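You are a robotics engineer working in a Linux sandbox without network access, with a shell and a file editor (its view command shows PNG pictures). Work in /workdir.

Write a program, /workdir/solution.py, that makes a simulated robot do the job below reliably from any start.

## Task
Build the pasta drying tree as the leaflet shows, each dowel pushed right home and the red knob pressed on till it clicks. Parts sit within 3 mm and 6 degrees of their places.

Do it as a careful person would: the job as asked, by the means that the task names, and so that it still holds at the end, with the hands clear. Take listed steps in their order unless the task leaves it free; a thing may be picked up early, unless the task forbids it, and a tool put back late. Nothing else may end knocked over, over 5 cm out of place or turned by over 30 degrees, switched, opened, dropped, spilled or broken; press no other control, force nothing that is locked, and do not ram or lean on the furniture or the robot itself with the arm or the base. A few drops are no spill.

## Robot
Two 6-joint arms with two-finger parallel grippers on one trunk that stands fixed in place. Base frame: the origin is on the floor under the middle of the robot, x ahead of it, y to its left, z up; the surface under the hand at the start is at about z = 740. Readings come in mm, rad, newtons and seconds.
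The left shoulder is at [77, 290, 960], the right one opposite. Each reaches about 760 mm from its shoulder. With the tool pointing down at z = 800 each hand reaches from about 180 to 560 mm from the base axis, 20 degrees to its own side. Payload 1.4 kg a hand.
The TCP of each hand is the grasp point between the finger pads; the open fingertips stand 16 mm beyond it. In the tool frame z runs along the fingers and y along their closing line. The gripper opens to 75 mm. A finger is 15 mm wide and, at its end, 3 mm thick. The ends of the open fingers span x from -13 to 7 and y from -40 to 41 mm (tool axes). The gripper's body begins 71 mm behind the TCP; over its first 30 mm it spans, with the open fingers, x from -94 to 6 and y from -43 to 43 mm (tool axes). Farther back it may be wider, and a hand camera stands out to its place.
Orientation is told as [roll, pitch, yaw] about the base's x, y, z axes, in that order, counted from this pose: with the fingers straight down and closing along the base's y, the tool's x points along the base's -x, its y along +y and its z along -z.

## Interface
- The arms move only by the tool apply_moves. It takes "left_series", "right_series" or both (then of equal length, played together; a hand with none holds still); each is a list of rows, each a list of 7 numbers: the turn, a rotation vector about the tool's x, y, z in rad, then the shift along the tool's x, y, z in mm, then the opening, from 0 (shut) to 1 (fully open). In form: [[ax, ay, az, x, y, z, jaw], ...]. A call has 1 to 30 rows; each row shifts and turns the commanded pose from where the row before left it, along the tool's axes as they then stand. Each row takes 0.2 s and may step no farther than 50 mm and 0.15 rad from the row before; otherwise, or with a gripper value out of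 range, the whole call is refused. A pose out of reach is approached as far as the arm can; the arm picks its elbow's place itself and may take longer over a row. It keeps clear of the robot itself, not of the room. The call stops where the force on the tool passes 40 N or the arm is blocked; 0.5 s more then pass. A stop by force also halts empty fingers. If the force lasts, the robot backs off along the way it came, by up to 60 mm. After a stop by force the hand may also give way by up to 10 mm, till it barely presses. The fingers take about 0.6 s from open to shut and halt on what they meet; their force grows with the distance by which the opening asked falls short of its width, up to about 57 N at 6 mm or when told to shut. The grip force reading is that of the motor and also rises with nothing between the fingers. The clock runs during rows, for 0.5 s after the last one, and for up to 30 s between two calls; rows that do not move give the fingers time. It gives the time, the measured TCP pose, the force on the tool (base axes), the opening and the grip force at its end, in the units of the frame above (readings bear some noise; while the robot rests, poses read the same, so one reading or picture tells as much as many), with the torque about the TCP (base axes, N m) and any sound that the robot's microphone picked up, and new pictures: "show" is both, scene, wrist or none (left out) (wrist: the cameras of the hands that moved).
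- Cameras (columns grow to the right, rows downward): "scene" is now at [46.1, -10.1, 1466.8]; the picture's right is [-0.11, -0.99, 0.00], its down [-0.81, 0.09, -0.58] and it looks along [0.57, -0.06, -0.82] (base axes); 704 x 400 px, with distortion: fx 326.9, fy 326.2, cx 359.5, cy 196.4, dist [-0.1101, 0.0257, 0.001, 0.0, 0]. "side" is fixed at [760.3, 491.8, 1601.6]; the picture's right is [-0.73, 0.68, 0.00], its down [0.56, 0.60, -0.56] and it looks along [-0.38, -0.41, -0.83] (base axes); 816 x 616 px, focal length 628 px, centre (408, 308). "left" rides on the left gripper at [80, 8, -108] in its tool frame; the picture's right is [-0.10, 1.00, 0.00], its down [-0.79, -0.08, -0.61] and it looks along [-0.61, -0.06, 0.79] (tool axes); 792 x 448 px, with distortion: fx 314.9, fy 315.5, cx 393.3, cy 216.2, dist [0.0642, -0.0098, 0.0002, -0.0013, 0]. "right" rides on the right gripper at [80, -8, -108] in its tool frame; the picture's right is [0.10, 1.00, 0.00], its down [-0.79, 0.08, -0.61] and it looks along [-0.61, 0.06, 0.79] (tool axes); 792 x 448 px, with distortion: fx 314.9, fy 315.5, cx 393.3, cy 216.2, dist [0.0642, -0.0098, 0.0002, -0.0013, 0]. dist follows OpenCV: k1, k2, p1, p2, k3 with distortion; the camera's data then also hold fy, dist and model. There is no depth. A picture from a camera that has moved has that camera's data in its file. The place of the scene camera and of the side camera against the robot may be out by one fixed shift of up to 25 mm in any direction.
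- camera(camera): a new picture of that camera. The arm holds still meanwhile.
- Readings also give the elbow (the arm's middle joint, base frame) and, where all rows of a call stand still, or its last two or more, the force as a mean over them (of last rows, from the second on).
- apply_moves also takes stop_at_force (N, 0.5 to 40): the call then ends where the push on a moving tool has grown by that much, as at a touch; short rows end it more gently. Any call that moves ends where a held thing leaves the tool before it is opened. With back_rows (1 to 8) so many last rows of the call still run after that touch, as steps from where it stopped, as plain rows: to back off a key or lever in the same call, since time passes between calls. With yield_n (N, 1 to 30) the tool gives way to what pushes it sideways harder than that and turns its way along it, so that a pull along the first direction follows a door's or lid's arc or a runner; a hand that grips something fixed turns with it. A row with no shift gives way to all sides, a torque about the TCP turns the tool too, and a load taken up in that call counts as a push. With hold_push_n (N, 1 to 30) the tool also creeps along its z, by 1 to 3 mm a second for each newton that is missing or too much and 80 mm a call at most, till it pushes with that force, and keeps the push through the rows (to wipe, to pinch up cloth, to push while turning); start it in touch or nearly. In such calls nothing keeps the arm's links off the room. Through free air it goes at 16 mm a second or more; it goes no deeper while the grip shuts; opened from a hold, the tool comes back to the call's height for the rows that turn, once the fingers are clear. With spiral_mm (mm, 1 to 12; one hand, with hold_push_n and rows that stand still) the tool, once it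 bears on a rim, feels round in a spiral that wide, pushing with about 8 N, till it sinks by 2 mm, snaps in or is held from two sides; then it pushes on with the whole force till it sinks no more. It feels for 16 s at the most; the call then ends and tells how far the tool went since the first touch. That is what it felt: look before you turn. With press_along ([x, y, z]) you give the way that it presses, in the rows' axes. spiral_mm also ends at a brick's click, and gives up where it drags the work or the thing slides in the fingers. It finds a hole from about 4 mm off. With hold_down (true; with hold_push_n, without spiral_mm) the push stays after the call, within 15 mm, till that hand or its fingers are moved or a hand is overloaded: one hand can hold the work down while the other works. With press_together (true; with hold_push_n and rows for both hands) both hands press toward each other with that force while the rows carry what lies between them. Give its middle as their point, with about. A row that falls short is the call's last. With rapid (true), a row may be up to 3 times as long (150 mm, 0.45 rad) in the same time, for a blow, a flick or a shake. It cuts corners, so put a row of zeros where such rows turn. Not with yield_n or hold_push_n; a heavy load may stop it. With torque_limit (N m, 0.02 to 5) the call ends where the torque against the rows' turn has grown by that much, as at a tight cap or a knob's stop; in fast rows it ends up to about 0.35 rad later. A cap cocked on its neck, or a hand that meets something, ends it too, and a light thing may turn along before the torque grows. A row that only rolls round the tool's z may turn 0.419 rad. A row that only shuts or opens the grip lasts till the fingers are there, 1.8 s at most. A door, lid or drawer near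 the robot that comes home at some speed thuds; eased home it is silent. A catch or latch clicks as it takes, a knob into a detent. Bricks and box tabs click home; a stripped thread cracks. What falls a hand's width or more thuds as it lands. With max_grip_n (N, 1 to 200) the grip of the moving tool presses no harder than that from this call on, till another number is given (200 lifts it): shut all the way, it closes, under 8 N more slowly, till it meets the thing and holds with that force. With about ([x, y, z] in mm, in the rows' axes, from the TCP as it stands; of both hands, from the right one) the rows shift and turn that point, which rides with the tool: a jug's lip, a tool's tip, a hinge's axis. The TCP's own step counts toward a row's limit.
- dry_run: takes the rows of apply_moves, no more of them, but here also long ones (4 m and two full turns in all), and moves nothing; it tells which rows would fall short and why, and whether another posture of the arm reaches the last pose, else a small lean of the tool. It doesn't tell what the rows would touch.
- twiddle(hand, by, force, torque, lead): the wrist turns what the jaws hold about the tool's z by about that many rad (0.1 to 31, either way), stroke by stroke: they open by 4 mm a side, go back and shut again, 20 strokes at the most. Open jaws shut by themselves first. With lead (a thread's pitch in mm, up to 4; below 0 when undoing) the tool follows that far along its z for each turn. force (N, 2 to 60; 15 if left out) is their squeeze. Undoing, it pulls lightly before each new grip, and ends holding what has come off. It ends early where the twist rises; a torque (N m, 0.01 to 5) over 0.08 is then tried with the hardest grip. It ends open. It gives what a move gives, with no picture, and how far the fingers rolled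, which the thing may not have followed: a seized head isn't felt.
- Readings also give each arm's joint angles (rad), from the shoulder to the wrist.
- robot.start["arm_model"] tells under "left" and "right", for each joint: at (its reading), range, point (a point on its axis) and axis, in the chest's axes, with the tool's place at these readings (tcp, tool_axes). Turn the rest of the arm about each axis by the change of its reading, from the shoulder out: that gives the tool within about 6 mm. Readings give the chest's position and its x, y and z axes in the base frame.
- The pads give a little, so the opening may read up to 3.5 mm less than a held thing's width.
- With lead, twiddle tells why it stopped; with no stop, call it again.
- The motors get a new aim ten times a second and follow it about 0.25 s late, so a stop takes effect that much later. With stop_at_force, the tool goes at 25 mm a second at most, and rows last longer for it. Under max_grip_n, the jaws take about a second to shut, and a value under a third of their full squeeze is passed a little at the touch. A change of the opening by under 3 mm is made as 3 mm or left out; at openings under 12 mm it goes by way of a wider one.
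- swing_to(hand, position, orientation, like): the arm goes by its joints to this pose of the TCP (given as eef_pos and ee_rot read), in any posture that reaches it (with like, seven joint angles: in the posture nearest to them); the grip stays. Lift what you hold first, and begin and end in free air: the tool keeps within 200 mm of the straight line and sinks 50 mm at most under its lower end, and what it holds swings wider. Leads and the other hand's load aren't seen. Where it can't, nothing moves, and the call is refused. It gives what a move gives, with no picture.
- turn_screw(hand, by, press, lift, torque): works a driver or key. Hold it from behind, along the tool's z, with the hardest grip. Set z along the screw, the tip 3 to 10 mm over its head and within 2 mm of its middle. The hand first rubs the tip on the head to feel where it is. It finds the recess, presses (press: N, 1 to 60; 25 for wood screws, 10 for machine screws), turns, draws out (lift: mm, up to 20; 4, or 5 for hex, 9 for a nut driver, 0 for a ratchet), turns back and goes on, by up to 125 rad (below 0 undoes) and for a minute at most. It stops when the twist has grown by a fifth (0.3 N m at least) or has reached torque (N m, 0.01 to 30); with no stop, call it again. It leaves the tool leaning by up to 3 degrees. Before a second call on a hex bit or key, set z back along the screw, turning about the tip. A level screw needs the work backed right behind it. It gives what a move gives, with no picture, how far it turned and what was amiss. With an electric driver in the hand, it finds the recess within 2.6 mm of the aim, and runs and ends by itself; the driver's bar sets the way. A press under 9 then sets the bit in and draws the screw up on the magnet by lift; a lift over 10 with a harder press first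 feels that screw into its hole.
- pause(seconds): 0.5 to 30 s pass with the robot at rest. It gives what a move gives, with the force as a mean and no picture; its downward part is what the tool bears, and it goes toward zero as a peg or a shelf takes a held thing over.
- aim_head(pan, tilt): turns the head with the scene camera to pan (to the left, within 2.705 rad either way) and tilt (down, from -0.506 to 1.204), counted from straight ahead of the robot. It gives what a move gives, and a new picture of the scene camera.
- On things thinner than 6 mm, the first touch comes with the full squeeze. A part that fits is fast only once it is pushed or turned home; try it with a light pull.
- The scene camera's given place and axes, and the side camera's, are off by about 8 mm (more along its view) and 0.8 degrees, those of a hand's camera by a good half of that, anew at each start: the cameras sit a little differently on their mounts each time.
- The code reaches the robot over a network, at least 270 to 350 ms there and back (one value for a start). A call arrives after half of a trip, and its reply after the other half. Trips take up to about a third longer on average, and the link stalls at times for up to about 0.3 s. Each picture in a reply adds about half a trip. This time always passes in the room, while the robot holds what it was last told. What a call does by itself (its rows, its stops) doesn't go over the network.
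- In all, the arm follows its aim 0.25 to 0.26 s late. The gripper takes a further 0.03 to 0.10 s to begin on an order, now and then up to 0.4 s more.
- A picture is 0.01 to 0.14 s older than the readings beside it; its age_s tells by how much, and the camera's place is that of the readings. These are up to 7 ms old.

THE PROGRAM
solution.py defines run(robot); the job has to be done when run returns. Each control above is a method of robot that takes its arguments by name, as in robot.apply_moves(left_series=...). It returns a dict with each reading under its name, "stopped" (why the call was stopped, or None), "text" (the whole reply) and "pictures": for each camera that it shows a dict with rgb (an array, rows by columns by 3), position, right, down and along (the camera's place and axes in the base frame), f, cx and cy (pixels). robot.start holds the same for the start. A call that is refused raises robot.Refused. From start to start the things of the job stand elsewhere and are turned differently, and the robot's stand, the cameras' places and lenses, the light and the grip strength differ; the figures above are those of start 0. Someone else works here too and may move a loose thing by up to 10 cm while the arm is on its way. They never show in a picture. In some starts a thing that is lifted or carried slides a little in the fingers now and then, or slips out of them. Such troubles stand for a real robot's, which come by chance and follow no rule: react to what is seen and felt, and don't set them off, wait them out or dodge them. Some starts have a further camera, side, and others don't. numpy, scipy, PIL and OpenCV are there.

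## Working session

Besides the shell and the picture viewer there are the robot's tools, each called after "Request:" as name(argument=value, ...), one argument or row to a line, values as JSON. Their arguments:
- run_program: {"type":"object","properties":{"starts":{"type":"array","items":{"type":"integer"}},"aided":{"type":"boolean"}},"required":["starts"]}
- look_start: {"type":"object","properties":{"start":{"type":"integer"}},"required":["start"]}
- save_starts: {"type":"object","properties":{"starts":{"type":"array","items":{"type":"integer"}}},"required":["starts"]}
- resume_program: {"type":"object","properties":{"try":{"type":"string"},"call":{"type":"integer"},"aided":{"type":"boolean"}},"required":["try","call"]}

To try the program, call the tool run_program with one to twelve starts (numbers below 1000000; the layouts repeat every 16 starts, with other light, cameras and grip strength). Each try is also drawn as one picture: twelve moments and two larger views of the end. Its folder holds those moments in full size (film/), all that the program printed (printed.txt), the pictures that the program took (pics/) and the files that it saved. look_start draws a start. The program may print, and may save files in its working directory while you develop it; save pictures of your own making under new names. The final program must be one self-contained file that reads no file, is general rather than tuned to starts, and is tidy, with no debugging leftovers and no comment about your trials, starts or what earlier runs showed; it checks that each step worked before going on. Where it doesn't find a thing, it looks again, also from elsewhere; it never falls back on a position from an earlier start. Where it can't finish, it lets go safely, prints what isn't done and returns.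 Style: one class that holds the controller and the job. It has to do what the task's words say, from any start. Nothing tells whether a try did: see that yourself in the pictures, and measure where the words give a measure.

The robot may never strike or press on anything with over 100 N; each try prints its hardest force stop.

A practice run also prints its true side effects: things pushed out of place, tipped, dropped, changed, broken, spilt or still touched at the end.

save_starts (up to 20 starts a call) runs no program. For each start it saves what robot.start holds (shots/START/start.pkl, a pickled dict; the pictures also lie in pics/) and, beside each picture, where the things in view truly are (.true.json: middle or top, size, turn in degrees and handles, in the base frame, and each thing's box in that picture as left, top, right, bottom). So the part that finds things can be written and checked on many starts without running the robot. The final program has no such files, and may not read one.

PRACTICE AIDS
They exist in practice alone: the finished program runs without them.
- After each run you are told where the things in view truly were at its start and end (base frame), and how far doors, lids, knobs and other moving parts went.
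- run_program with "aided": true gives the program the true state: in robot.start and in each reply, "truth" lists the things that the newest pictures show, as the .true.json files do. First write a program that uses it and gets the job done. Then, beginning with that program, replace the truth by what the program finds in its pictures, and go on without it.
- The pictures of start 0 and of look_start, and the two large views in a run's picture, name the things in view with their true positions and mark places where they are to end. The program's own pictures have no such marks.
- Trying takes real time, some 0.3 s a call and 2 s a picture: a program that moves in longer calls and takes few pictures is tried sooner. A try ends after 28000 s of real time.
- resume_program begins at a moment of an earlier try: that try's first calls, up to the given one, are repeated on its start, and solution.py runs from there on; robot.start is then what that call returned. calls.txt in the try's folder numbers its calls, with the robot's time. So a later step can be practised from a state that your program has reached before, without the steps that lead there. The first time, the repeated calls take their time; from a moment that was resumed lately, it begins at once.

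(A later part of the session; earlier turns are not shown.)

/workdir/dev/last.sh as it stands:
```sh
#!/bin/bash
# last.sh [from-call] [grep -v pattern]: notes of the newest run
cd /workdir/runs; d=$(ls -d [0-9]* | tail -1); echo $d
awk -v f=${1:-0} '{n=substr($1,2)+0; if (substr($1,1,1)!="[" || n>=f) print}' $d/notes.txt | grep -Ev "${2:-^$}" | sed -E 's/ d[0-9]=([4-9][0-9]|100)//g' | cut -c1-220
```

```bash
/workdir/dev/last.sh 80
```

```text
011_start7
[81 158s] see lr cross=100 drilled=93 foot=93 knob=94 plain=92 
[81 158s] miss cross [0.08 0.43 0.62] [ 0.05 -0.2   0.09]
[81 158s] [  0.   0. -11.] z[741.0, 772.0] yaw180.0 tilt1
[81 158s] miss cross [0.08 0.43 0.62] [ 0.05 -0.2   0.09]
[82 161s] force 4 [0.1 1.1 0.3]
[82 161s] miss cross [-0.45  0.8  -0.69] [ 0.06 -0.03  0.01]
[83 163s] force 8 [ 0.  -0.2  4.3]
[83 163s] miss cross [-1.04  1.11 -1.25] [0.01 0.19 0.18]
[84 164s] force 12 [-2.  -1.5  9.2]
[84 164s] miss cross [-1.37  0.08 -2.22] [0.07 0.47 0.01]
[85 166s] force 16 [-0.1 -0.3 11.2]
[85 166s] miss cross [-1.48  0.97 -3.01] [0.19 0.42 0.11]
[86 168s] force 20 [ 1.   0.7 16.8]
[86 168s] miss cross [-1.97  1.86 -3.28] [0.2  0.25 0.19]
[87 170s] force 25 [ 1.2  1.3 21.6]
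[87 170s] miss cross [-3.48 -0.46 -5.42] [0.09 0.87 0.09]
[90 173s] see lr cross=100 drilled=94 foot=96 knob=95 plain=92 
[90 173s] miss cross [ 0.22  0.99 -0.27] [ 0.01  0.16 -0.24]
[90 173s] [  0.   0. -13.] z[740.0, 770.0] yaw179.0 tilt0
[94 178s] see lr cross=100 drilled=94 foot=96 knob=91 plain=83 
[94 178s] miss cross [ 0.18  0.6  -0.24] [-0.04  0.44 -0.07]
[94 178s] [  0.   0. -13.] z[740.0, 770.0] yaw179.0 tilt0
[94 178s] CHECKPOINT mounted cross
[94 178s] PLAN plain right 0.2974030360677871 [-1.38  0.   83.81] [ 0.28  0.   -0.96]
[98 191s] see r cross=55 foot=89 plain=87 
[100 193s] see r cross=55 foot=89 plain=81 
[106 203s] see r cross=78 foot=89 plain=94 
[106 203s] gap 39.4 [ 0.4  -0.01 -0.32  0.01  0.    0.  ]
[111 214s] see lr cross=93 drilled=92 foot=93 knob=83 plain=74 
[117 221s] see lr cross=90 drilled=90 foot=95 knob=84 plain=92 
[117 221s] miss plain [-2.15 -0.45 -1.88] [-0.05  0.53  0.06]
[123 228s] see lr cross=85 drilled=89 foot=93 knob=77 plain=84 
[123 228s] miss plain [-0.15 -0.19  1.67] [ 0.05  0.04 -0.  ]
[129 234s] see lr cross=88 drilled=91 foot=95 knob=70 plain=88 
[129 234s] miss plain [-0.1  -0.93 -2.26] [-0.03  0.01 -0.06]
[135 241s] see lr cross=86 drilled=88 foot=94 knob=79 plain=92 
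[135 241s] miss plain [ 0.66 -0.41  1.48] [ 0.   -0.05 -0.08]
[138 244s] see lr cross=83 drilled=89 foot=96 knob=80 plain=90 
[138 244s] miss plain [ 0.05 -0.28 -0.08] [-0.    0.   -0.05]
[138 244s] CHECKPOINT lined up plain
[139 248s] to 22 [-0.7 -1.  -0.3]
[139 248s] miss plain [ 0.2  -0.17 24.13] [0.   0.12 0.01]
[140 250s] to 14 [ 0.2 -0.7 -0.1]
[140 250s] miss plain [-0.23  0.36 16.91] [-0.04 -0.06  0.  ]
[141 252s] to 6 [ 0.1 -0.3 -0.2]
[141 252s] miss plain [ 0.42 -0.14  9.24] [ 0.08 -0.06 -0.08]
[142 255s] to -3 [-0.1  0.3 -0.6]
[142 255s] miss plain [0.03 0.36 0.21] [-0.02 -0.17  0.12]
[144 255s] see lr cross=92 drilled=85 foot=95 knob=87 plain=75 
[144 255s] miss plain [-0.3   0.04  0.57] [-0.04 -0.17  0.09]
[144 255s] [ 0.  0. 63.] z[770.0, 891.0] yaw0.0 tilt0
[144 255s] miss plain [-0.3   0.04  0.57] [-0.04 -0.17  0.09]
[145 258s] force 4 [-0.7  1.1  1.5]
[145 258s] miss plain [-0.87 -0.29  0.16] [-0.15  0.17 -0.06]
[146 260s] force 8 [ 0.7 -0.1  6.1]
[146 260s] miss plain [-1.01 -1.02 -0.34] [-0.15  0.23 -0.11]
[147 261s] force 12 [-1.2 -1.1 10.7]
[147 261s] miss plain [-1.43 -0.97 -1.34] [-0.25  0.34 -0.09]
[148 263s] force 16 [ 1.2 -0.1 14.2]
[148 263s] miss plain [-1.84 -0.52 -1.82] [-0.25  0.23  0.03]
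[149 265s] force 20 [-1.7 -2.3 16.8]
[149 265s] miss plain [-2.76 -1.33 -2.55] [-0.25  0.57 -0.03]
[150 267s] force 25 [-0.4 -0.8 23. ]
[150 267s] miss plain [-4.51 -1.86 -4.73] [-0.42  0.74 -0.01]
[153 270s] see lr cross=89 drilled=86 foot=95 knob=80 plain=85 
[153 270s] miss plain [-0.38  0.19  0.49] [-0.02  0.    0.26]
[153 270s] [ 0.  0. 63.] z[770.0, 891.0] yaw0.0 tilt0
[157 275s] see lr cross=92 drilled=84 foot=90 knob=75 plain=74 
[157 275s] miss plain [-0.36  0.26  0.5 ] [-0.02 -0.    0.18]
[157 275s] [ 0.  0. 62.] z[770.0, 891.0] yaw0.0 tilt0
[157 275s] CHECKPOINT mounted plain
[157 275s] PLAN drilled left 0.8201873178403432 [ -0.    -2.65 121.24] [ 0.    0.53 -0.85]
[163 295s] see l cross=100 drilled=82 
[165 297s] see l cross=100 drilled=81 
[171 306s] see l cross=100 drilled=47 
[171 306s] gap 39.7 [-5.54 -0.03 -9.65 -0.   -0.    0.  ]
[176 318s] see lr cross=6 drilled=25 foot=100 knob=100 plain=86 MISSED cross drilled
[176 318s] Traceback (most recent call last):
  File "solution.py", line 1324, in run
    mount(j, 'drilled', 'plain', [shift(z=PLAIN_HEIGHT), shift(z=PLAIN_HEIGHT) @ FLIP], 22)
    ~~~~~^^^^^^^^^^^^^^^^^^^^^^^^^^^^^^^^^^^^^^^^^^^^^^^^^^^^^^^^^^^^^^^^^^^^^^^^^^^^^^^^^^
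  File "solution.py", line 1290, in mount
    j.confirm(name, *HANDS)
    ~~~~~~~~~^^^^^^^^^^^^^^
  File "solution.py", line 1120, in confirm
    raise RuntimeError(f'the {KINDS[name].label} is not where it was')
RuntimeError: the drilled post is not where it was
```

```bash
cd /workdir/dev; ls; wc -l src/*.py; cat src/10_geometry.py src/20_robot.py
```

```text
base.py
build.sh
cal.pkl
cal2.pkl
debug.py
dims.py
fingerfit.py
fingerfit2.py
fitlib.py
kin.py
last.sh
main.py
mont.py
mounts.pkl
script.py
script_mount.py
src
t.py
t2.py
t3.py
t4.py
vis.py
   96 src/10_geometry.py
   95 src/20_robot.py
  174 src/30_shapes.py
  142 src/40_pictures.py
  263 src/50_filter.py
  100 src/55_survey.py
  162 src/60_motion.py
  154 src/70_steps.py
    3 src/90_run.py
 1189 total
"""Builds the pasta drying tree with two soft arms.

One Kalman filter holds the places of the parts together with the errors of the arms and cameras, and is
fed with the edges that the cameras see. Lengths are in mm, angles in rad, poses are 4 x 4 matrices.
"""

from types import SimpleNamespace as Box

import cv2
import numpy as np
from scipy.spatial import ConvexHull
from scipy.spatial.transform import Rotation

# ---------------------------------------------------------------------------------------------- poses

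X, Y, Z = np.eye(3)
DEGREE = np.pi / 180


def length(vectors):
    return np.linalg.norm(vectors, axis=-1)


def unit(vectors):
    return vectors / np.maximum(length(vectors), 1e-12)[..., None]


def frame(at=(0, 0, 0), axes=np.eye(3)):
    """A pose, or a stack of poses, from its origin and its axes (as columns)."""
    pose = np.zeros(np.broadcast_shapes(np.shape(at)[:-1], np.shape(axes)[:-2]) + (4, 4))
    pose[..., :3, :3], pose[..., :3, 3], pose[..., 3, 3] = axes, at, 1
    return pose


def shift(x=0.0, y=0.0, z=0.0):
    return frame(np.stack(np.broadcast_arrays(x, y, z), -1))


def spin(axis, angle):
    vectors = np.multiply.outer(angle, axis)
    return frame(axes=Rotation.from_rotvec(vectors.reshape(-1, 3)).as_matrix().reshape(vectors.shape + (3,)))


def twist(six):
    return frame(six[:3], cv2.Rodrigues(np.array(six[3:], float))[0])


def twist_of(pose):
    return np.r_[pose[:3, 3], Rotation.from_matrix(pose[:3, :3]).as_rotvec()]


def inverse(pose):
    back = np.swapaxes(pose[..., :3, :3], -1, -2)
    return frame(-(back @ pose[..., :3, 3:])[..., 0], back)


def carry(pose, points):
    moved = np.atleast_2d(points) @ np.swapaxes(pose[..., :3, :3], -1, -2) + pose[..., None, :3, 3]
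    return moved[..., 0, :] if np.ndim(points) == 1 else moved


def adjoint(pose):
    """Turns a small motion along a pose's own axes into one along its parent's."""
    axes = pose[:3, :3]
    return np.block([[axes, np.cross(pose[:3, 3], axes.T).T], [np.zeros((3, 3)), axes]])


def glide(start, end, shares):
    """Poses on the straight way between two poses."""
    step = twist_of(inverse(start) @ end)
    return np.array([start @ twist(step * share) for share in shares])


def heading(vector):
    return np.arctan2(vector[..., 1], vector[..., 0])


def wrapped(angle, period=2 * np.pi):
    return (angle + period / 2) % period - period / 2


def mesh(*ranges):
    """All combinations of the given values, one flat array for each."""
    return [values.ravel() for values in np.meshgrid(*ranges, indexing='ij')]


def spread(shifts, degrees):
    """The covariance of a pose from its standard deviations."""
    return np.diag(np.r_[np.broadcast_to(shifts, 3), np.broadcast_to(degrees, 3) * DEGREE] ** 2)


def hand_down(pitch=0.0, yaw=0.0):
    """The hand's attitude with the fingers down, then tipped forward by pitch and turned by yaw."""
    return spin(Z, yaw) @ spin(Y, np.pi - np.asarray(pitch))


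# ---------------------------------------------------------------------------------------------- the robot

HANDS = ('left', 'right')
OTHER = {'left': 'right', 'right': 'left'}
SHOULDER = {'left': np.array([60.0, 300.0, 960.0]), 'right': np.array([60.0, -300.0, 960.0])}
HIP, UPPER_ARM, FOREARM, CRANK, WRIST = 20.0, 264.0, 252.3, 0.2402, 74.0
WRIST_TO_TCP = np.array([44.0, 0.0, 166.3])
JOINT_LOW = np.array([-2.3, -1.45, 0.5, -1.5, -1.3, -2.0])
JOINT_HIGH = np.array([2.3, 2.0, 2.9, 1.5, 1.3, 2.0])
JOINT_STIFFNESS = np.array([80.0, 80.0, 80.0, 10.0, 10.0, 10.0]) * 1000   # N mm per rad
JOINT_FRICTION = np.array([2.5, 3.5, 3.5, 3.0, 3.0, 3.0]) / 1000          # rad by which a joint trails its aim
JOINT_LEVER = np.array([450.0, 450.0, 350.0, 250.0, 200.0, 150.0])        # mm of travel per rad, roughly
FULL_GAP = 75.0
PARK = {'left': shift(200, 480, 1000) @ hand_down(0.2, 0.9), 'right': shift(200, -480, 1000) @ hand_down(0.2, -0.9)}
ROBOT_PLATE = (shift(-32, 0, 845), np.array([200.0, 430.0, 35.0]))
ARM_FOOT = np.array([62.0, 62.0, 60.0])
ROBOT_MAST = (shift(-20, 0, 1200), np.array([70.0, 70.0, 340.0]))

# The left finger in the tool frame, with y counted from the pad: cross sections, and the edges that its camera sees.
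FINGER_SECTIONS = ([(6.3, -0.9, 17), (6.3, 2.3, 17), (-3, -0.6, 17), (-3, 2.3, 17)],
                   [(6.3, 0.9, -13), (6.3, 7.5, -13), (-30, 0.8, -13), (-30, 7.5, -13)],
                   [(6.4, 3.7, -62), (6.4, 24, -52), (6.4, 24, -62), (-75, 3.7, -62), (-75, 24, -62)])
FINGER_EDGES = (((6.3, -0.69, 13.8), (6.38, 2.81, -45.3)), ((-6.2, -0.37, 12.6), (-36.8, 1.23, -20.9)),
                ((6.1, 2.86, 13.1), (6.19, 7.0, -10.1)), ((6.22, 8.32, -14.9), (6.53, 22.8, -50.0)))
# Balls (x, y, z, radius) that fill one finger, and the rest of the hand with its camera.
FINGER_BALLS = np.array([(2, 1, 12.5, 4.5), (-1, 2, 3, 8), (-3, 4, -12, 10), (-20, 4, -13, 9), (-7, 8, -33, 14),
                         (-35, 8, -35, 14), (-10, 12, -52, 16), (-40, 12, -54, 16)], float)
HAND_BALLS = np.array([(x, y, -86, 27) for x in (-70, -44, -18) for y in (-32, 0, 32)]
                      + [(-44, 0, -128, 38), (-44, 0, -166, 42), (82, 0, -115, 25), (35, 0, -118, 22)], float)
# Balls along the arm: after which joint, how far towards the next, and the radius.
LINK_BALLS = ((1, 0.4, 45), (1, 0.7, 45), (2, 0, 55), (2, 0.25, 48), (2, 0.5, 42), (2, 0.75, 40), (3, 0, 45))


def arm_at(hand, joints):
    """The tool's pose, and a point on and the direction of each joint's axis, for one or many postures."""
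    swing, shoulder, elbow, nod, wag, roll = np.moveaxis(joints, -1, 0)
    links = [frame(SHOULDER[hand]) @ spin(Z, swing)]
    links.append(links[-1] @ shift(x=HIP) @ spin(Y, shoulder))
    links.append(links[-1] @ shift(z=UPPER_ARM) @ spin(Y, elbow - CRANK))
    links.append(links[-1] @ shift(z=FOREARM) @ spin(Y, nod + CRANK))
    links.append(links[-1] @ shift(z=WRIST) @ spin(X, wag))
    links.append(links[-1] @ spin(Z, roll))
    return Box(tool=links[-1] @ frame(WRIST_TO_TCP), links=links, points=np.stack([link[..., :3, 3] for link in links], -2),
               axes=np.stack([link[..., :3, k] for link, k in zip(links, (2, 1, 1, 1, 0, 2))], -2))


def joints_at(hand, tool):
    """The elbow-up posture for one or many tool poses; a pose beyond reach gives a stretched elbow."""
    wrist = carry(tool, -WRIST_TO_TCP) - SHOULDER[hand]
    swing = heading(wrist)
    axes = spin(Z, -swing) @ tool
    pitch = np.arctan2(axes[..., 0, 2], axes[..., 2, 2]) % (2 * np.pi)
    out = length(wrist[..., :2]) - HIP - WRIST * np.sin(pitch)
    up = wrist[..., 2] - WRIST * np.cos(pitch)
    bend = np.arccos(np.clip((out ** 2 + up ** 2 - UPPER_ARM ** 2 - FOREARM ** 2) / (2 * UPPER_ARM * FOREARM), -1, 1))
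    shoulder = np.arctan2(out, up) - np.arctan2(FOREARM * np.sin(bend), UPPER_ARM + FOREARM * np.cos(bend))
    return np.stack([swing, shoulder, bend + CRANK, pitch - shoulder - bend - CRANK,
                     -np.arcsin(np.clip(axes[..., 1, 2], -1, 1)), np.arctan2(axes[..., 1, 0], axes[..., 1, 1])], -1)


def leeway(joints):
    """The least distance of any joint from its limit; below 0 the posture is out of reach."""
    return np.minimum(joints - JOINT_LOW, JOINT_HIGH - joints).min(-1)


def strain(joints):
    """A cost that prefers postures with a straight wrist and room to spare."""
    return 0.6 * joints[..., 4] ** 2 + 0.25 * joints[..., 5] ** 2 + 12 * np.clip(0.2 - leeway(joints), 0, None)


def place_balls(pose, balls):
    centres = carry(pose, balls[:, :3])
    return np.concatenate([centres, np.broadcast_to(balls[:, 3:], centres.shape[:-1] + (1,))], -1)


def finger_balls(gap):
    return np.vstack([(FINGER_BALLS + (0, gap / 2, 0, 0)) * (1, side, 1, 1) for side in (-1, 1)])


def link_balls(arm):
    """Balls that fill the upper arm, the forearm and the wrist."""
    centres = np.stack([arm.points[..., k, :] * (1 - s) + arm.points[..., k + 1, :] * s for k, s, _ in LINK_BALLS], -2)
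    return np.concatenate([centres, np.broadcast_to([[r] for *_, r in LINK_BALLS], centres.shape[:-1] + (1,))], -1)


def gap_to_box(balls, pose, half):
    beyond = np.abs((balls[..., :3] - pose[:3, 3]) @ pose[:3, :3]) - half
    return (length(np.maximum(beyond, 0)) + np.minimum(beyond.max(-1), 0) - balls[..., 3]).min(-1)


def gap_to_balls(balls, others):
    square = (balls[..., :3] ** 2).sum(-1)[..., None] + (others[:, :3] ** 2).sum(-1) - 2 * balls[..., :3] @ others[:, :3].T
    return (np.sqrt(np.maximum(square, 0)) - balls[..., 3:] - others[:, 3]).min((-1, -2))
```

```bash
cd /workdir/dev; cat src/30_shapes.py src/40_pictures.py
```

```text
# ---------------------------------------------------------------------------------------------- the parts

def slab(x0, x1, y0, y1, z0, z1):
    return np.column_stack(mesh((x0, x1), (y0, y1), (z0, z1))).astype(float)


def tenon(z0, z1):
    return np.vstack([slab(-12, 12, -8, 8, z0, z1 - 2), slab(-10, 10, -6, 6, z1, z1)])


def lathe(profile, sides):
    angles = (np.arange(sides) + 0.5) * 2 * np.pi / sides
    return np.vstack([np.c_[r * np.cos(angles), r * np.sin(angles), np.full(sides, z)] for r, z in profile])


def octagon(height):
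    radius = 20 / np.cos(np.pi / 8)
    return lathe([(radius, 0), (radius, height)], 8)


def planes_of(corners):
    return np.unique(np.round(ConvexHull(corners).equations, 5), axis=0)


def within(solids, points):
    inside = [(points @ planes[:, :3].T + planes[:, 3]).max(1) < 0 for planes in solids]
    return np.any([np.zeros(len(points), bool)] + inside, 0)


def edge_rows(corners, step):
    """Samples along the edges of a convex piece: point, tangent, and the normals of the two faces."""
    corners = np.unique(np.round(corners, 6), axis=0)
    hull, rows = ConvexHull(corners), []
    for face, neighbours in enumerate(hull.neighbors):
        for corner, other in enumerate(neighbours):
            first, second = hull.equations[[face, other], :3]
            if other > face and first @ second < 0.9999:
                a, b = corners[np.delete(hull.simplices[face], corner)]
                count = max(1, round(length(b - a) / step))
                rows += [(a + (b - a) * (k + 0.5) / count, unit(b - a), first, second) for k in range(count)]
    return np.array(rows)


def mark_rows(points, tangents, normal):
    """Samples of a line that is drawn on a face."""
    return np.stack(np.broadcast_arrays(points, unit(tangents), normal, normal), 1)


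def shape(pieces, step=3.0, marks=()):
    """A body of convex pieces: its solids, and samples of all edges but the seams between the pieces."""
    solids, kept = [planes_of(piece) for piece in pieces], list(marks)
    for k, piece in enumerate(pieces):
        rows, others = edge_rows(piece, step), solids[:k] + solids[k + 1:]
        keep = ~within(others, rows[:, 0] + 0.02 * (rows[:, 2] + rows[:, 3]))
        for near, far in ((2, 3), (3, 2)):
            normal = rows[:, near].copy()
            onward = rows[:, 0] + 0.05 * unit(rows[:, far] - normal * np.sum(normal * rows[:, far], 1, keepdims=True))
            below, above = within(others, onward - 0.02 * normal), within(others, onward + 0.02 * normal)
            keep &= above | ~below
            rows[below & above, far] = normal[below & above]
        kept.append(rows[keep])
    points, tangents, first, second = np.swapaxes(np.concatenate(kept), 0, 1)
    bend = np.sum(first * second, 1)
    return Box(solids=solids, points=points, tangents=tangents, first=first, second=second,
               smooth=(bend > 0.8) & (bend < 0.9999))


def kind(label, pieces, bulk, step=3.0, marks=(), pits=(), tracked=True, lean=0.0):
    """A kind of thing. bulk: boxes round it, the main one first. pits: the mouths of its dark holes."""
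    boxes = [(frame((corners.max(0) + corners.min(0)) / 2), np.ptp(corners, axis=0) / 2) for corners in bulk]
    balls = []
    for pose, half in boxes:
        radius = half.min()
        places = mesh(*[np.linspace(radius - h, h - radius, int(np.ceil(min(h / radius, 12)))) for h in half])
        balls += [(*centre, radius) for centre in np.column_stack(places) + pose[:3, 3]]
    boxes = [(spin(Y, lean) @ pose, half) for pose, half in boxes]
    pieces = [carry(spin(Y, lean), piece) for piece in pieces]
    return Box(label=label, fine=shape(pieces, step, marks), rough=shape(bulk[:1], max(step, boxes[0][1].max() / 7)),
               boxes=boxes, balls=np.array(balls), middle=boxes[0][0][:3, 3], pits=pits, tracked=tracked,
               pitch=np.clip(np.median(boxes[0][1]) / 3, 4, 12))


def rim_of(mouth, radius=5.3):
    angles = np.arange(16) * np.pi / 8
    ring = np.c_[np.cos(angles), np.sin(angles), 0 * angles] @ mouth[:3, :3].T
    return mark_rows(mouth[:3, 3] + radius * ring, np.cross(mouth[:3, 2], ring), mouth[:3, 2])


def gripper_solids(gap):
    pieces = [slab(62, 102, -20, 20, -140, -90), slab(-80, -8, -36, 36, -210, -120), slab(-94, 6.4, -50, 50, -120, -61)]
    for side in (-1, 1):
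        pieces += [(np.array(a + b) + (0, gap / 2, 0)) * (1, side, 1) for a, b in zip(FINGER_SECTIONS, FINGER_SECTIONS[1:])]
    return [planes_of(piece) for piece in pieces]


def finger_marks(gap):
    rows = []
    for side in (-1, 1):
        for ends in FINGER_EDGES:
            a, b = (np.array(ends) + (0, gap / 2, 0)) * (1, side, 1)
            rows.append(mark_rows(np.linspace(a, b, 16), b - a, X))
    return shape([], marks=rows)


# Each part has its origin at the middle of the end that goes on first, and is pushed home against its z.
TABLE = 740.0
BAR_HEIGHT, PLAIN_HEIGHT, DRILLED_HEIGHT, KNOB_CENTRE = 30.0, 95.0, 165.0, 21.5
DOWEL_LENGTH, DOWEL_RISE, HOLE_DEPTH, RACK_HEIGHT = 190.0, 12 * DEGREE, 15.0, 21.0
LAID = spin(Y, np.pi / 2) @ spin(Z, np.pi)   # takes z to x, and x up
MOUTHS = [spin(Z, (k - 2) * np.pi / 4) @ shift(20, 0, 45 + 15 * k) @ LAID for k in range(8)]
DOWEL_SEATS = [mouth @ spin(Y, DOWEL_RISE) @ shift(z=-HOLE_DEPTH) for mouth in MOUTHS]
KNOB_PROFILE = [(15.5 * np.cos(a), KNOB_CENTRE + 15.5 * np.sin(a)) for a in np.arange(-45, 90, 15) * DEGREE]

FOOT = kind('foot bar', [slab(-140, -25.3, -25, 25, 0, 30), slab(25.3, 140, -25, 25, 0, 30),
                         slab(-25.3, 25.3, -25, 25, 0, 15), tenon(15, 56)],
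            [slab(-140, 140, -25, 25, 0, 30), slab(-12, 12, -8, 8, 30, 56)])
CROSS = kind('cross bar', [slab(-25, 25, -140, -25.4, 0, 30), slab(-25, 25, 25.4, 140, 0, 30),
                           slab(-25, 25, -25.4, -8.25, 15, 30), slab(-25, 25, 8.25, 25.4, 15, 30),
                           slab(-25, -12.3, -8.25, 8.25, 15, 30), slab(12.3, 25, -8.25, 8.25, 15, 30)],
             [slab(-25, 25, -140, 140, 0, 30)], pits=[shift(z=30)])
PLAIN = kind('plain post', [octagon(PLAIN_HEIGHT), tenon(PLAIN_HEIGHT, 121)],
             [slab(-19, 19, -19, 19, 0, 102), slab(-12, 12, -8, 8, 102, 121)], 2.0)
DRILLED = kind('drilled post', [octagon(DRILLED_HEIGHT), lathe([(5, DRILLED_HEIGHT), (5, 176), (4, 177)], 24)],
               [slab(-19, 19, -19, 19, 0, DRILLED_HEIGHT), slab(-5, 5, -5, 5, DRILLED_HEIGHT, 177)], 2.0,
               [rim_of(mouth) for mouth in MOUTHS], MOUTHS)
DOWEL = kind('dowel', [lathe([(4, 0), (5, 1), (5, DOWEL_LENGTH - 1), (4, DOWEL_LENGTH)], 24)],
             [slab(-4.5, 4.5, -4.5, 4.5, 0, DOWEL_LENGTH)])
KNOB = kind('knob', [lathe(KNOB_PROFILE, 32), lathe([(12.5, 0), (12.5, 11)], 32)], [slab(-13, 13, -13, 13, 4, 35)])
RACK = kind('dowel rest', [slab(-72, 72, -154, 154, 0, 6)], [slab(-72, 72, -154, 154, 0, 7), slab(-72, -60, -154, 154, 7, 23),
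                                                           slab(60, 72, -154, 154, 7, 23)], 20.0, tracked=False)
LEAFLET = kind('leaflet', [slab(0, 4, -220, 220, 0, 310)], [slab(0, 40, -230, 230, 0, 315)], 20.0,
               tracked=False, lean=28 * DEGREE)
LINK_SOLIDS = [planes_of(slab(-50, 50, -50, 50, -40, 300))]
POSTS = ('plain', 'drilled')
DOWELS = [f'dowel {k + 1}' for k in range(8)]
KINDS = {'foot': FOOT, 'cross': CROSS, 'drilled': DRILLED, 'plain': PLAIN, 'knob': KNOB,
         **dict.fromkeys(DOWELS, DOWEL), 'rack': RACK, 'leaflet': LEAFLET}
# The ways in which a part may rest on the table, each with the turns (degrees) at which it is looked for.
STANCES = {'foot': [(frame(), np.arange(0, 180, 4))], 'cross': [(frame(), np.arange(0, 180, 4))],
           'drilled': [(frame(), np.arange(0, 90, 30))], 'plain': [(frame(), np.arange(0, 90, 30))],
           'knob': [(frame(), np.arange(0, 90, 30))], 'dowel': [(shift(z=RACK_HEIGHT) @ LAID, np.arange(0, 180, 3))]}
STAND_OFF, LIFT = 55.0, 40.0


def grips(points, pitches, yaws, widths, costs, base=frame()):
    """Poses of the hand on a part: the pads at each point, the hand tipped and turned by so many degrees."""
    poses = base @ frame(points) @ hand_down(pitches * DEGREE, yaws * DEGREE) @ shift(z=-5)
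    return Box(poses=poses, widths=widths + 0 * costs, costs=costs, opening=min(FULL_GAP, np.max(widths) + 24))


def foot_grips():
    pitches, yaws = mesh(np.arange(-10, 56, 8), np.arange(0, 360, 90))
    return grips((0, 0, 46), pitches, yaws, np.where(yaws % 180, 24, 16), (pitches / 45) ** 2 + 0.2 * (yaws % 180 > 0))


def cross_grips():
    places, pitches, yaws = mesh((-115, -85, -60, -46, 46, 60, 85, 115), np.arange(-30, 51, 10), (90, 270))
    return grips(np.c_[0 * places, places, 0 * places + 18], pitches, yaws, 50, (places / 55) ** 2 + (pitches / 45) ** 2)


def post_grips(height):
    depths, pitches, yaws = mesh((16, 32, 48), np.arange(0, 66, 8), np.arange(0, 360, 45))
    return grips(np.outer(height - depths, Z), pitches, yaws, 40, ((pitches - 15) / 40) ** 2 + np.abs(depths - 32) / 60)


def knob_grips():
    pitches, yaws = mesh(np.arange(0, 51, 10), np.arange(0, 360, 15))
    return grips((0, 0, KNOB_CENTRE), pitches, yaws, 31, ((pitches - 20) / 40) ** 2)


GRIPS = {'foot': foot_grips(), 'cross': cross_grips(), 'plain': post_grips(PLAIN_HEIGHT), 'drilled': post_grips(DRILLED_HEIGHT),
         'knob': knob_grips()}


# ---------------------------------------------------------------------------------------------- pictures

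def view_of(camera, picture):
    """A picture made ready for measuring. Its tone is high on wood and on the knob, and low on the table."""
    axes = Rotation.from_matrix(np.c_[picture['right'], picture['down'], picture['along']]).as_matrix()
    image = cv2.GaussianBlur(np.asarray(picture['rgb'], np.float32), (0, 0), 0.7)
    return Box(camera=camera, image=image, tone=np.log(image[..., 0] + 15) - 0.5 * np.log(image[..., 2] + 15),
               given=frame(picture['position'], axes), focal=np.array([picture['f'], picture.get('fy', picture['f'])]),
               centre=np.array([picture['cx'], picture['cy']]) - 0.5, dist=np.asarray(picture.get('dist', np.zeros(5)), float))


def project(view, points):
    """Pixels of points in the camera's frame."""
    depth = np.maximum(points[..., 2], 1e-3)
    x, y = points[..., 0] / depth, points[..., 1] / depth
    k1, k2, p1, p2, k3 = view.dist
    r2 = np.minimum(x * x + y * y, 2.5)
    gain = 1 + r2 * (k1 + r2 * (k2 + r2 * k3))
    bent = (x * gain + 2 * p1 * x * y + p2 * (r2 + 2 * x * x), y * gain + p1 * (r2 + 2 * y * y) + 2 * p2 * x * y)
    return np.stack(bent, -1) * view.focal + view.centre


def in_picture(view, points, border=4):
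    pixels = project(view, points)
    return (points[..., 2] > 15) & np.all((pixels > border) & (pixels < np.array(view.tone.shape[::-1]) - 1 - border), -1)


def sample(image, pixels, method=cv2.INTER_LINEAR):
    """Values of an image at a two-dimensional array of pixels."""
    pixels = np.clip(pixels, -5000, 5000).astype(np.float32)
    return cv2.remap(image, pixels[..., 0], pixels[..., 1], method, borderMode=cv2.BORDER_REPLICATE)


def hidden(points, eye, solids, margin):
    """Which points lie behind one of the solids, grown by margin, as seen from eye."""
    covered = np.zeros(len(points), bool)
    for planes in solids:
        start = planes[:, :3] @ eye + planes[:, 3] - margin
        slope = (points - eye) @ planes[:, :3].T
        cross = -start / np.where(np.abs(slope) < 1e-9, 1e-9, slope)
        covered |= np.where(slope < -1e-9, cross, 0).max(1) < np.where(slope < -1e-9, 1, cross).min(1).clip(None, 1)
    return covered


def visible(view, points, blockers):
    """Which points of the camera's frame show. blockers: (solids, their pose in that frame, margin)."""
    shown = in_picture(view, points)
    for solids, pose, margin in blockers:
        if shown.any():
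            back = inverse(pose)
            shown[shown] = ~hidden(carry(back, points[shown]), back[:3, 3], solids, margin)
    return shown


def outline(view, model, pose, blockers=()):
    """The numbers of a shape's edge samples that show, and which of them lie on its silhouette."""
    sight = inverse(pose)[:3, 3] - model.points
    first, second = np.sum(sight * model.first, 1) > 0, np.sum(sight * model.second, 1) > 0
    picks = np.flatnonzero(np.where(model.smooth, first ^ second, first | second))
    picks = picks[visible(view, carry(pose, model.points[picks]), [(model.solids, pose, -0.05), *blockers])]
    return picks, (first ^ second)[picks]


def trace(view, model, pose, picks):
    """Where edge samples lie in the picture, their outward normals, and how they move with the shape's pose."""
    points = carry(pose, model.points[picks])
    pixels = project(view, points)
    by_shift = np.stack([project(view, points + 0.01 * axis) - pixels for axis in (X, Y, Z)], -1) * 100
    along = unit(np.einsum('nij,nj->ni', by_shift, model.tangents[picks] @ pose[:3, :3].T))
    outward = np.einsum('nij,nj->ni', by_shift, (model.first[picks] + model.second[picks]) @ pose[:3, :3].T)
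    normals = np.c_[-along[:, 1], along[:, 0]]
    normals *= np.where(np.sum(outward * normals, 1) < 0, -1, 1)[:, None]
    return Box(pixels=pixels, normals=normals, scale=view.focal[0] / points[:, 2],
               slopes=np.concatenate([by_shift, np.cross(points[:, None], by_shift)], -1))


def edges_near(view, line, reach):
    """For each sample the three strongest edges within reach: offsets along its normal, and trust from 0 to 1."""
    steps = np.arange(-reach - 1, reach + 1.01, 0.5)
    across = line.pixels[:, None] + steps[:, None] * line.normals[:, None]
    along = (line.normals[:, ::-1] * (1, -1))[:, None]
    profile = sum(sample(view.image, across + side * along, cv2.INTER_CUBIC) for side in (-1.5, 0, 1.5)) / 3
    slope = length(profile[:, 2:] - profile[:, :-2])
    before, middle, after = slope[:, :-2], slope[:, 1:-1], slope[:, 2:]
    peaks = np.where((middle > before) & (middle >= after), middle, 0)
    places = steps[2:-2] + 0.25 * (before - after) / np.minimum(before - 2 * middle + after, -1e-6)
    best = np.argsort(-peaks, 1)[:, :3]
    strength = np.take_along_axis(peaks, best, 1) * np.clip(110 / (profile.mean((1, 2)) + 25), 0.9, 2.2)[:, None]
    trust = np.clip(strength / 14 - 0.15, 0, 1) * (0.7 + 0.3 * strength / (strength[:, :1] + 1e-6))
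    return np.take_along_axis(places, best, 1), trust


def contrast(tone, inner, outer):
    """From -1 to 1: how much more like wood the inner pixels are than the outer ones; 0 where the tone is blanked."""
    return np.nan_to_num(np.tanh((sample(tone, inner) - sample(tone, outer)) / 0.4))


def scan(view, eye, tone, thing, stances, spots):
    """Tries a thing in every stance on every spot; gives the poses and how well their silhouettes fit."""
    back, model, scores = inverse(eye), thing.rough, []
    gap = min(7.0, thing.boxes[0][1].min() + 1.5)
    for stance in stances:
        points = carry(stance, model.points) + spots[:, None]
        tangents, first, second = (v @ stance[:3, :3].T for v in (model.tangents, model.first, model.second))
        sight = eye[:3, 3] - points
        rim = (np.sum(sight * first, -1) > 0) ^ (np.sum(sight * second, -1) > 0)
        used = rim.any(0)
        outward = unit(np.cross(tangents[used], sight[:, used]))
        outward *= gap * np.sign(np.sum(outward * (first + second)[used], -1, keepdims=True))
        inner, outer = (project(view, carry(back, points[:, used] + side * outward)) for side in (-0.7, 1))
        scores.append(np.sum(contrast(tone, inner, outer) * rim[:, used], 1) / rim.sum(1))
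    return (frame(spots) @ stances[:, None]).reshape(-1, 4, 4), np.concatenate(scores)


def largest_blob(mask, size):
    opened = cv2.morphologyEx(mask.astype(np.uint8), cv2.MORPH_OPEN, np.ones((size, size)))
    labels = cv2.connectedComponents(opened)[1]
    return labels == 1 + np.argmax(np.bincount(labels.ravel(), minlength=2)[1:])


def blank(view, eye, tone, thing, pose):
    """Blanks the part of a tone picture that a thing covers."""
    cover = np.zeros(tone.shape, np.uint8)
    for centre, half in thing.boxes:
        corners = carry(inverse(eye) @ pose @ centre, slab(-1, 1, -1, 1, -1, 1) * half)
        cv2.fillConvexPoly(cover, cv2.convexHull(np.round(project(view, corners)).astype(np.int32)), 1)
    tone[cover > 0] = np.nan


def darkness(view, thing, pose, blockers=()):
    """How dark the picture is where a thing at this pose (in the camera's frame) has its holes, summed over them."""
    total = 0.0
    for pit in thing.pits:
        mouth = pose @ pit
        facing = -unit(mouth[:3, 3]) @ mouth[:3, 2]
        points = carry(mouth, np.array([(0, 0, 0.2), (16, 0, 0.2), (-16, 0, 0.2)]))
        if facing > 0.2 and visible(view, points[:1], blockers)[0]:
            hole, *beside = np.log(sample(view.image, project(view, points)[None])[0, :, 0] + 10)
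            total += np.clip(np.mean(beside) - hole, 0, 1.5) - 0.25
    return total
```

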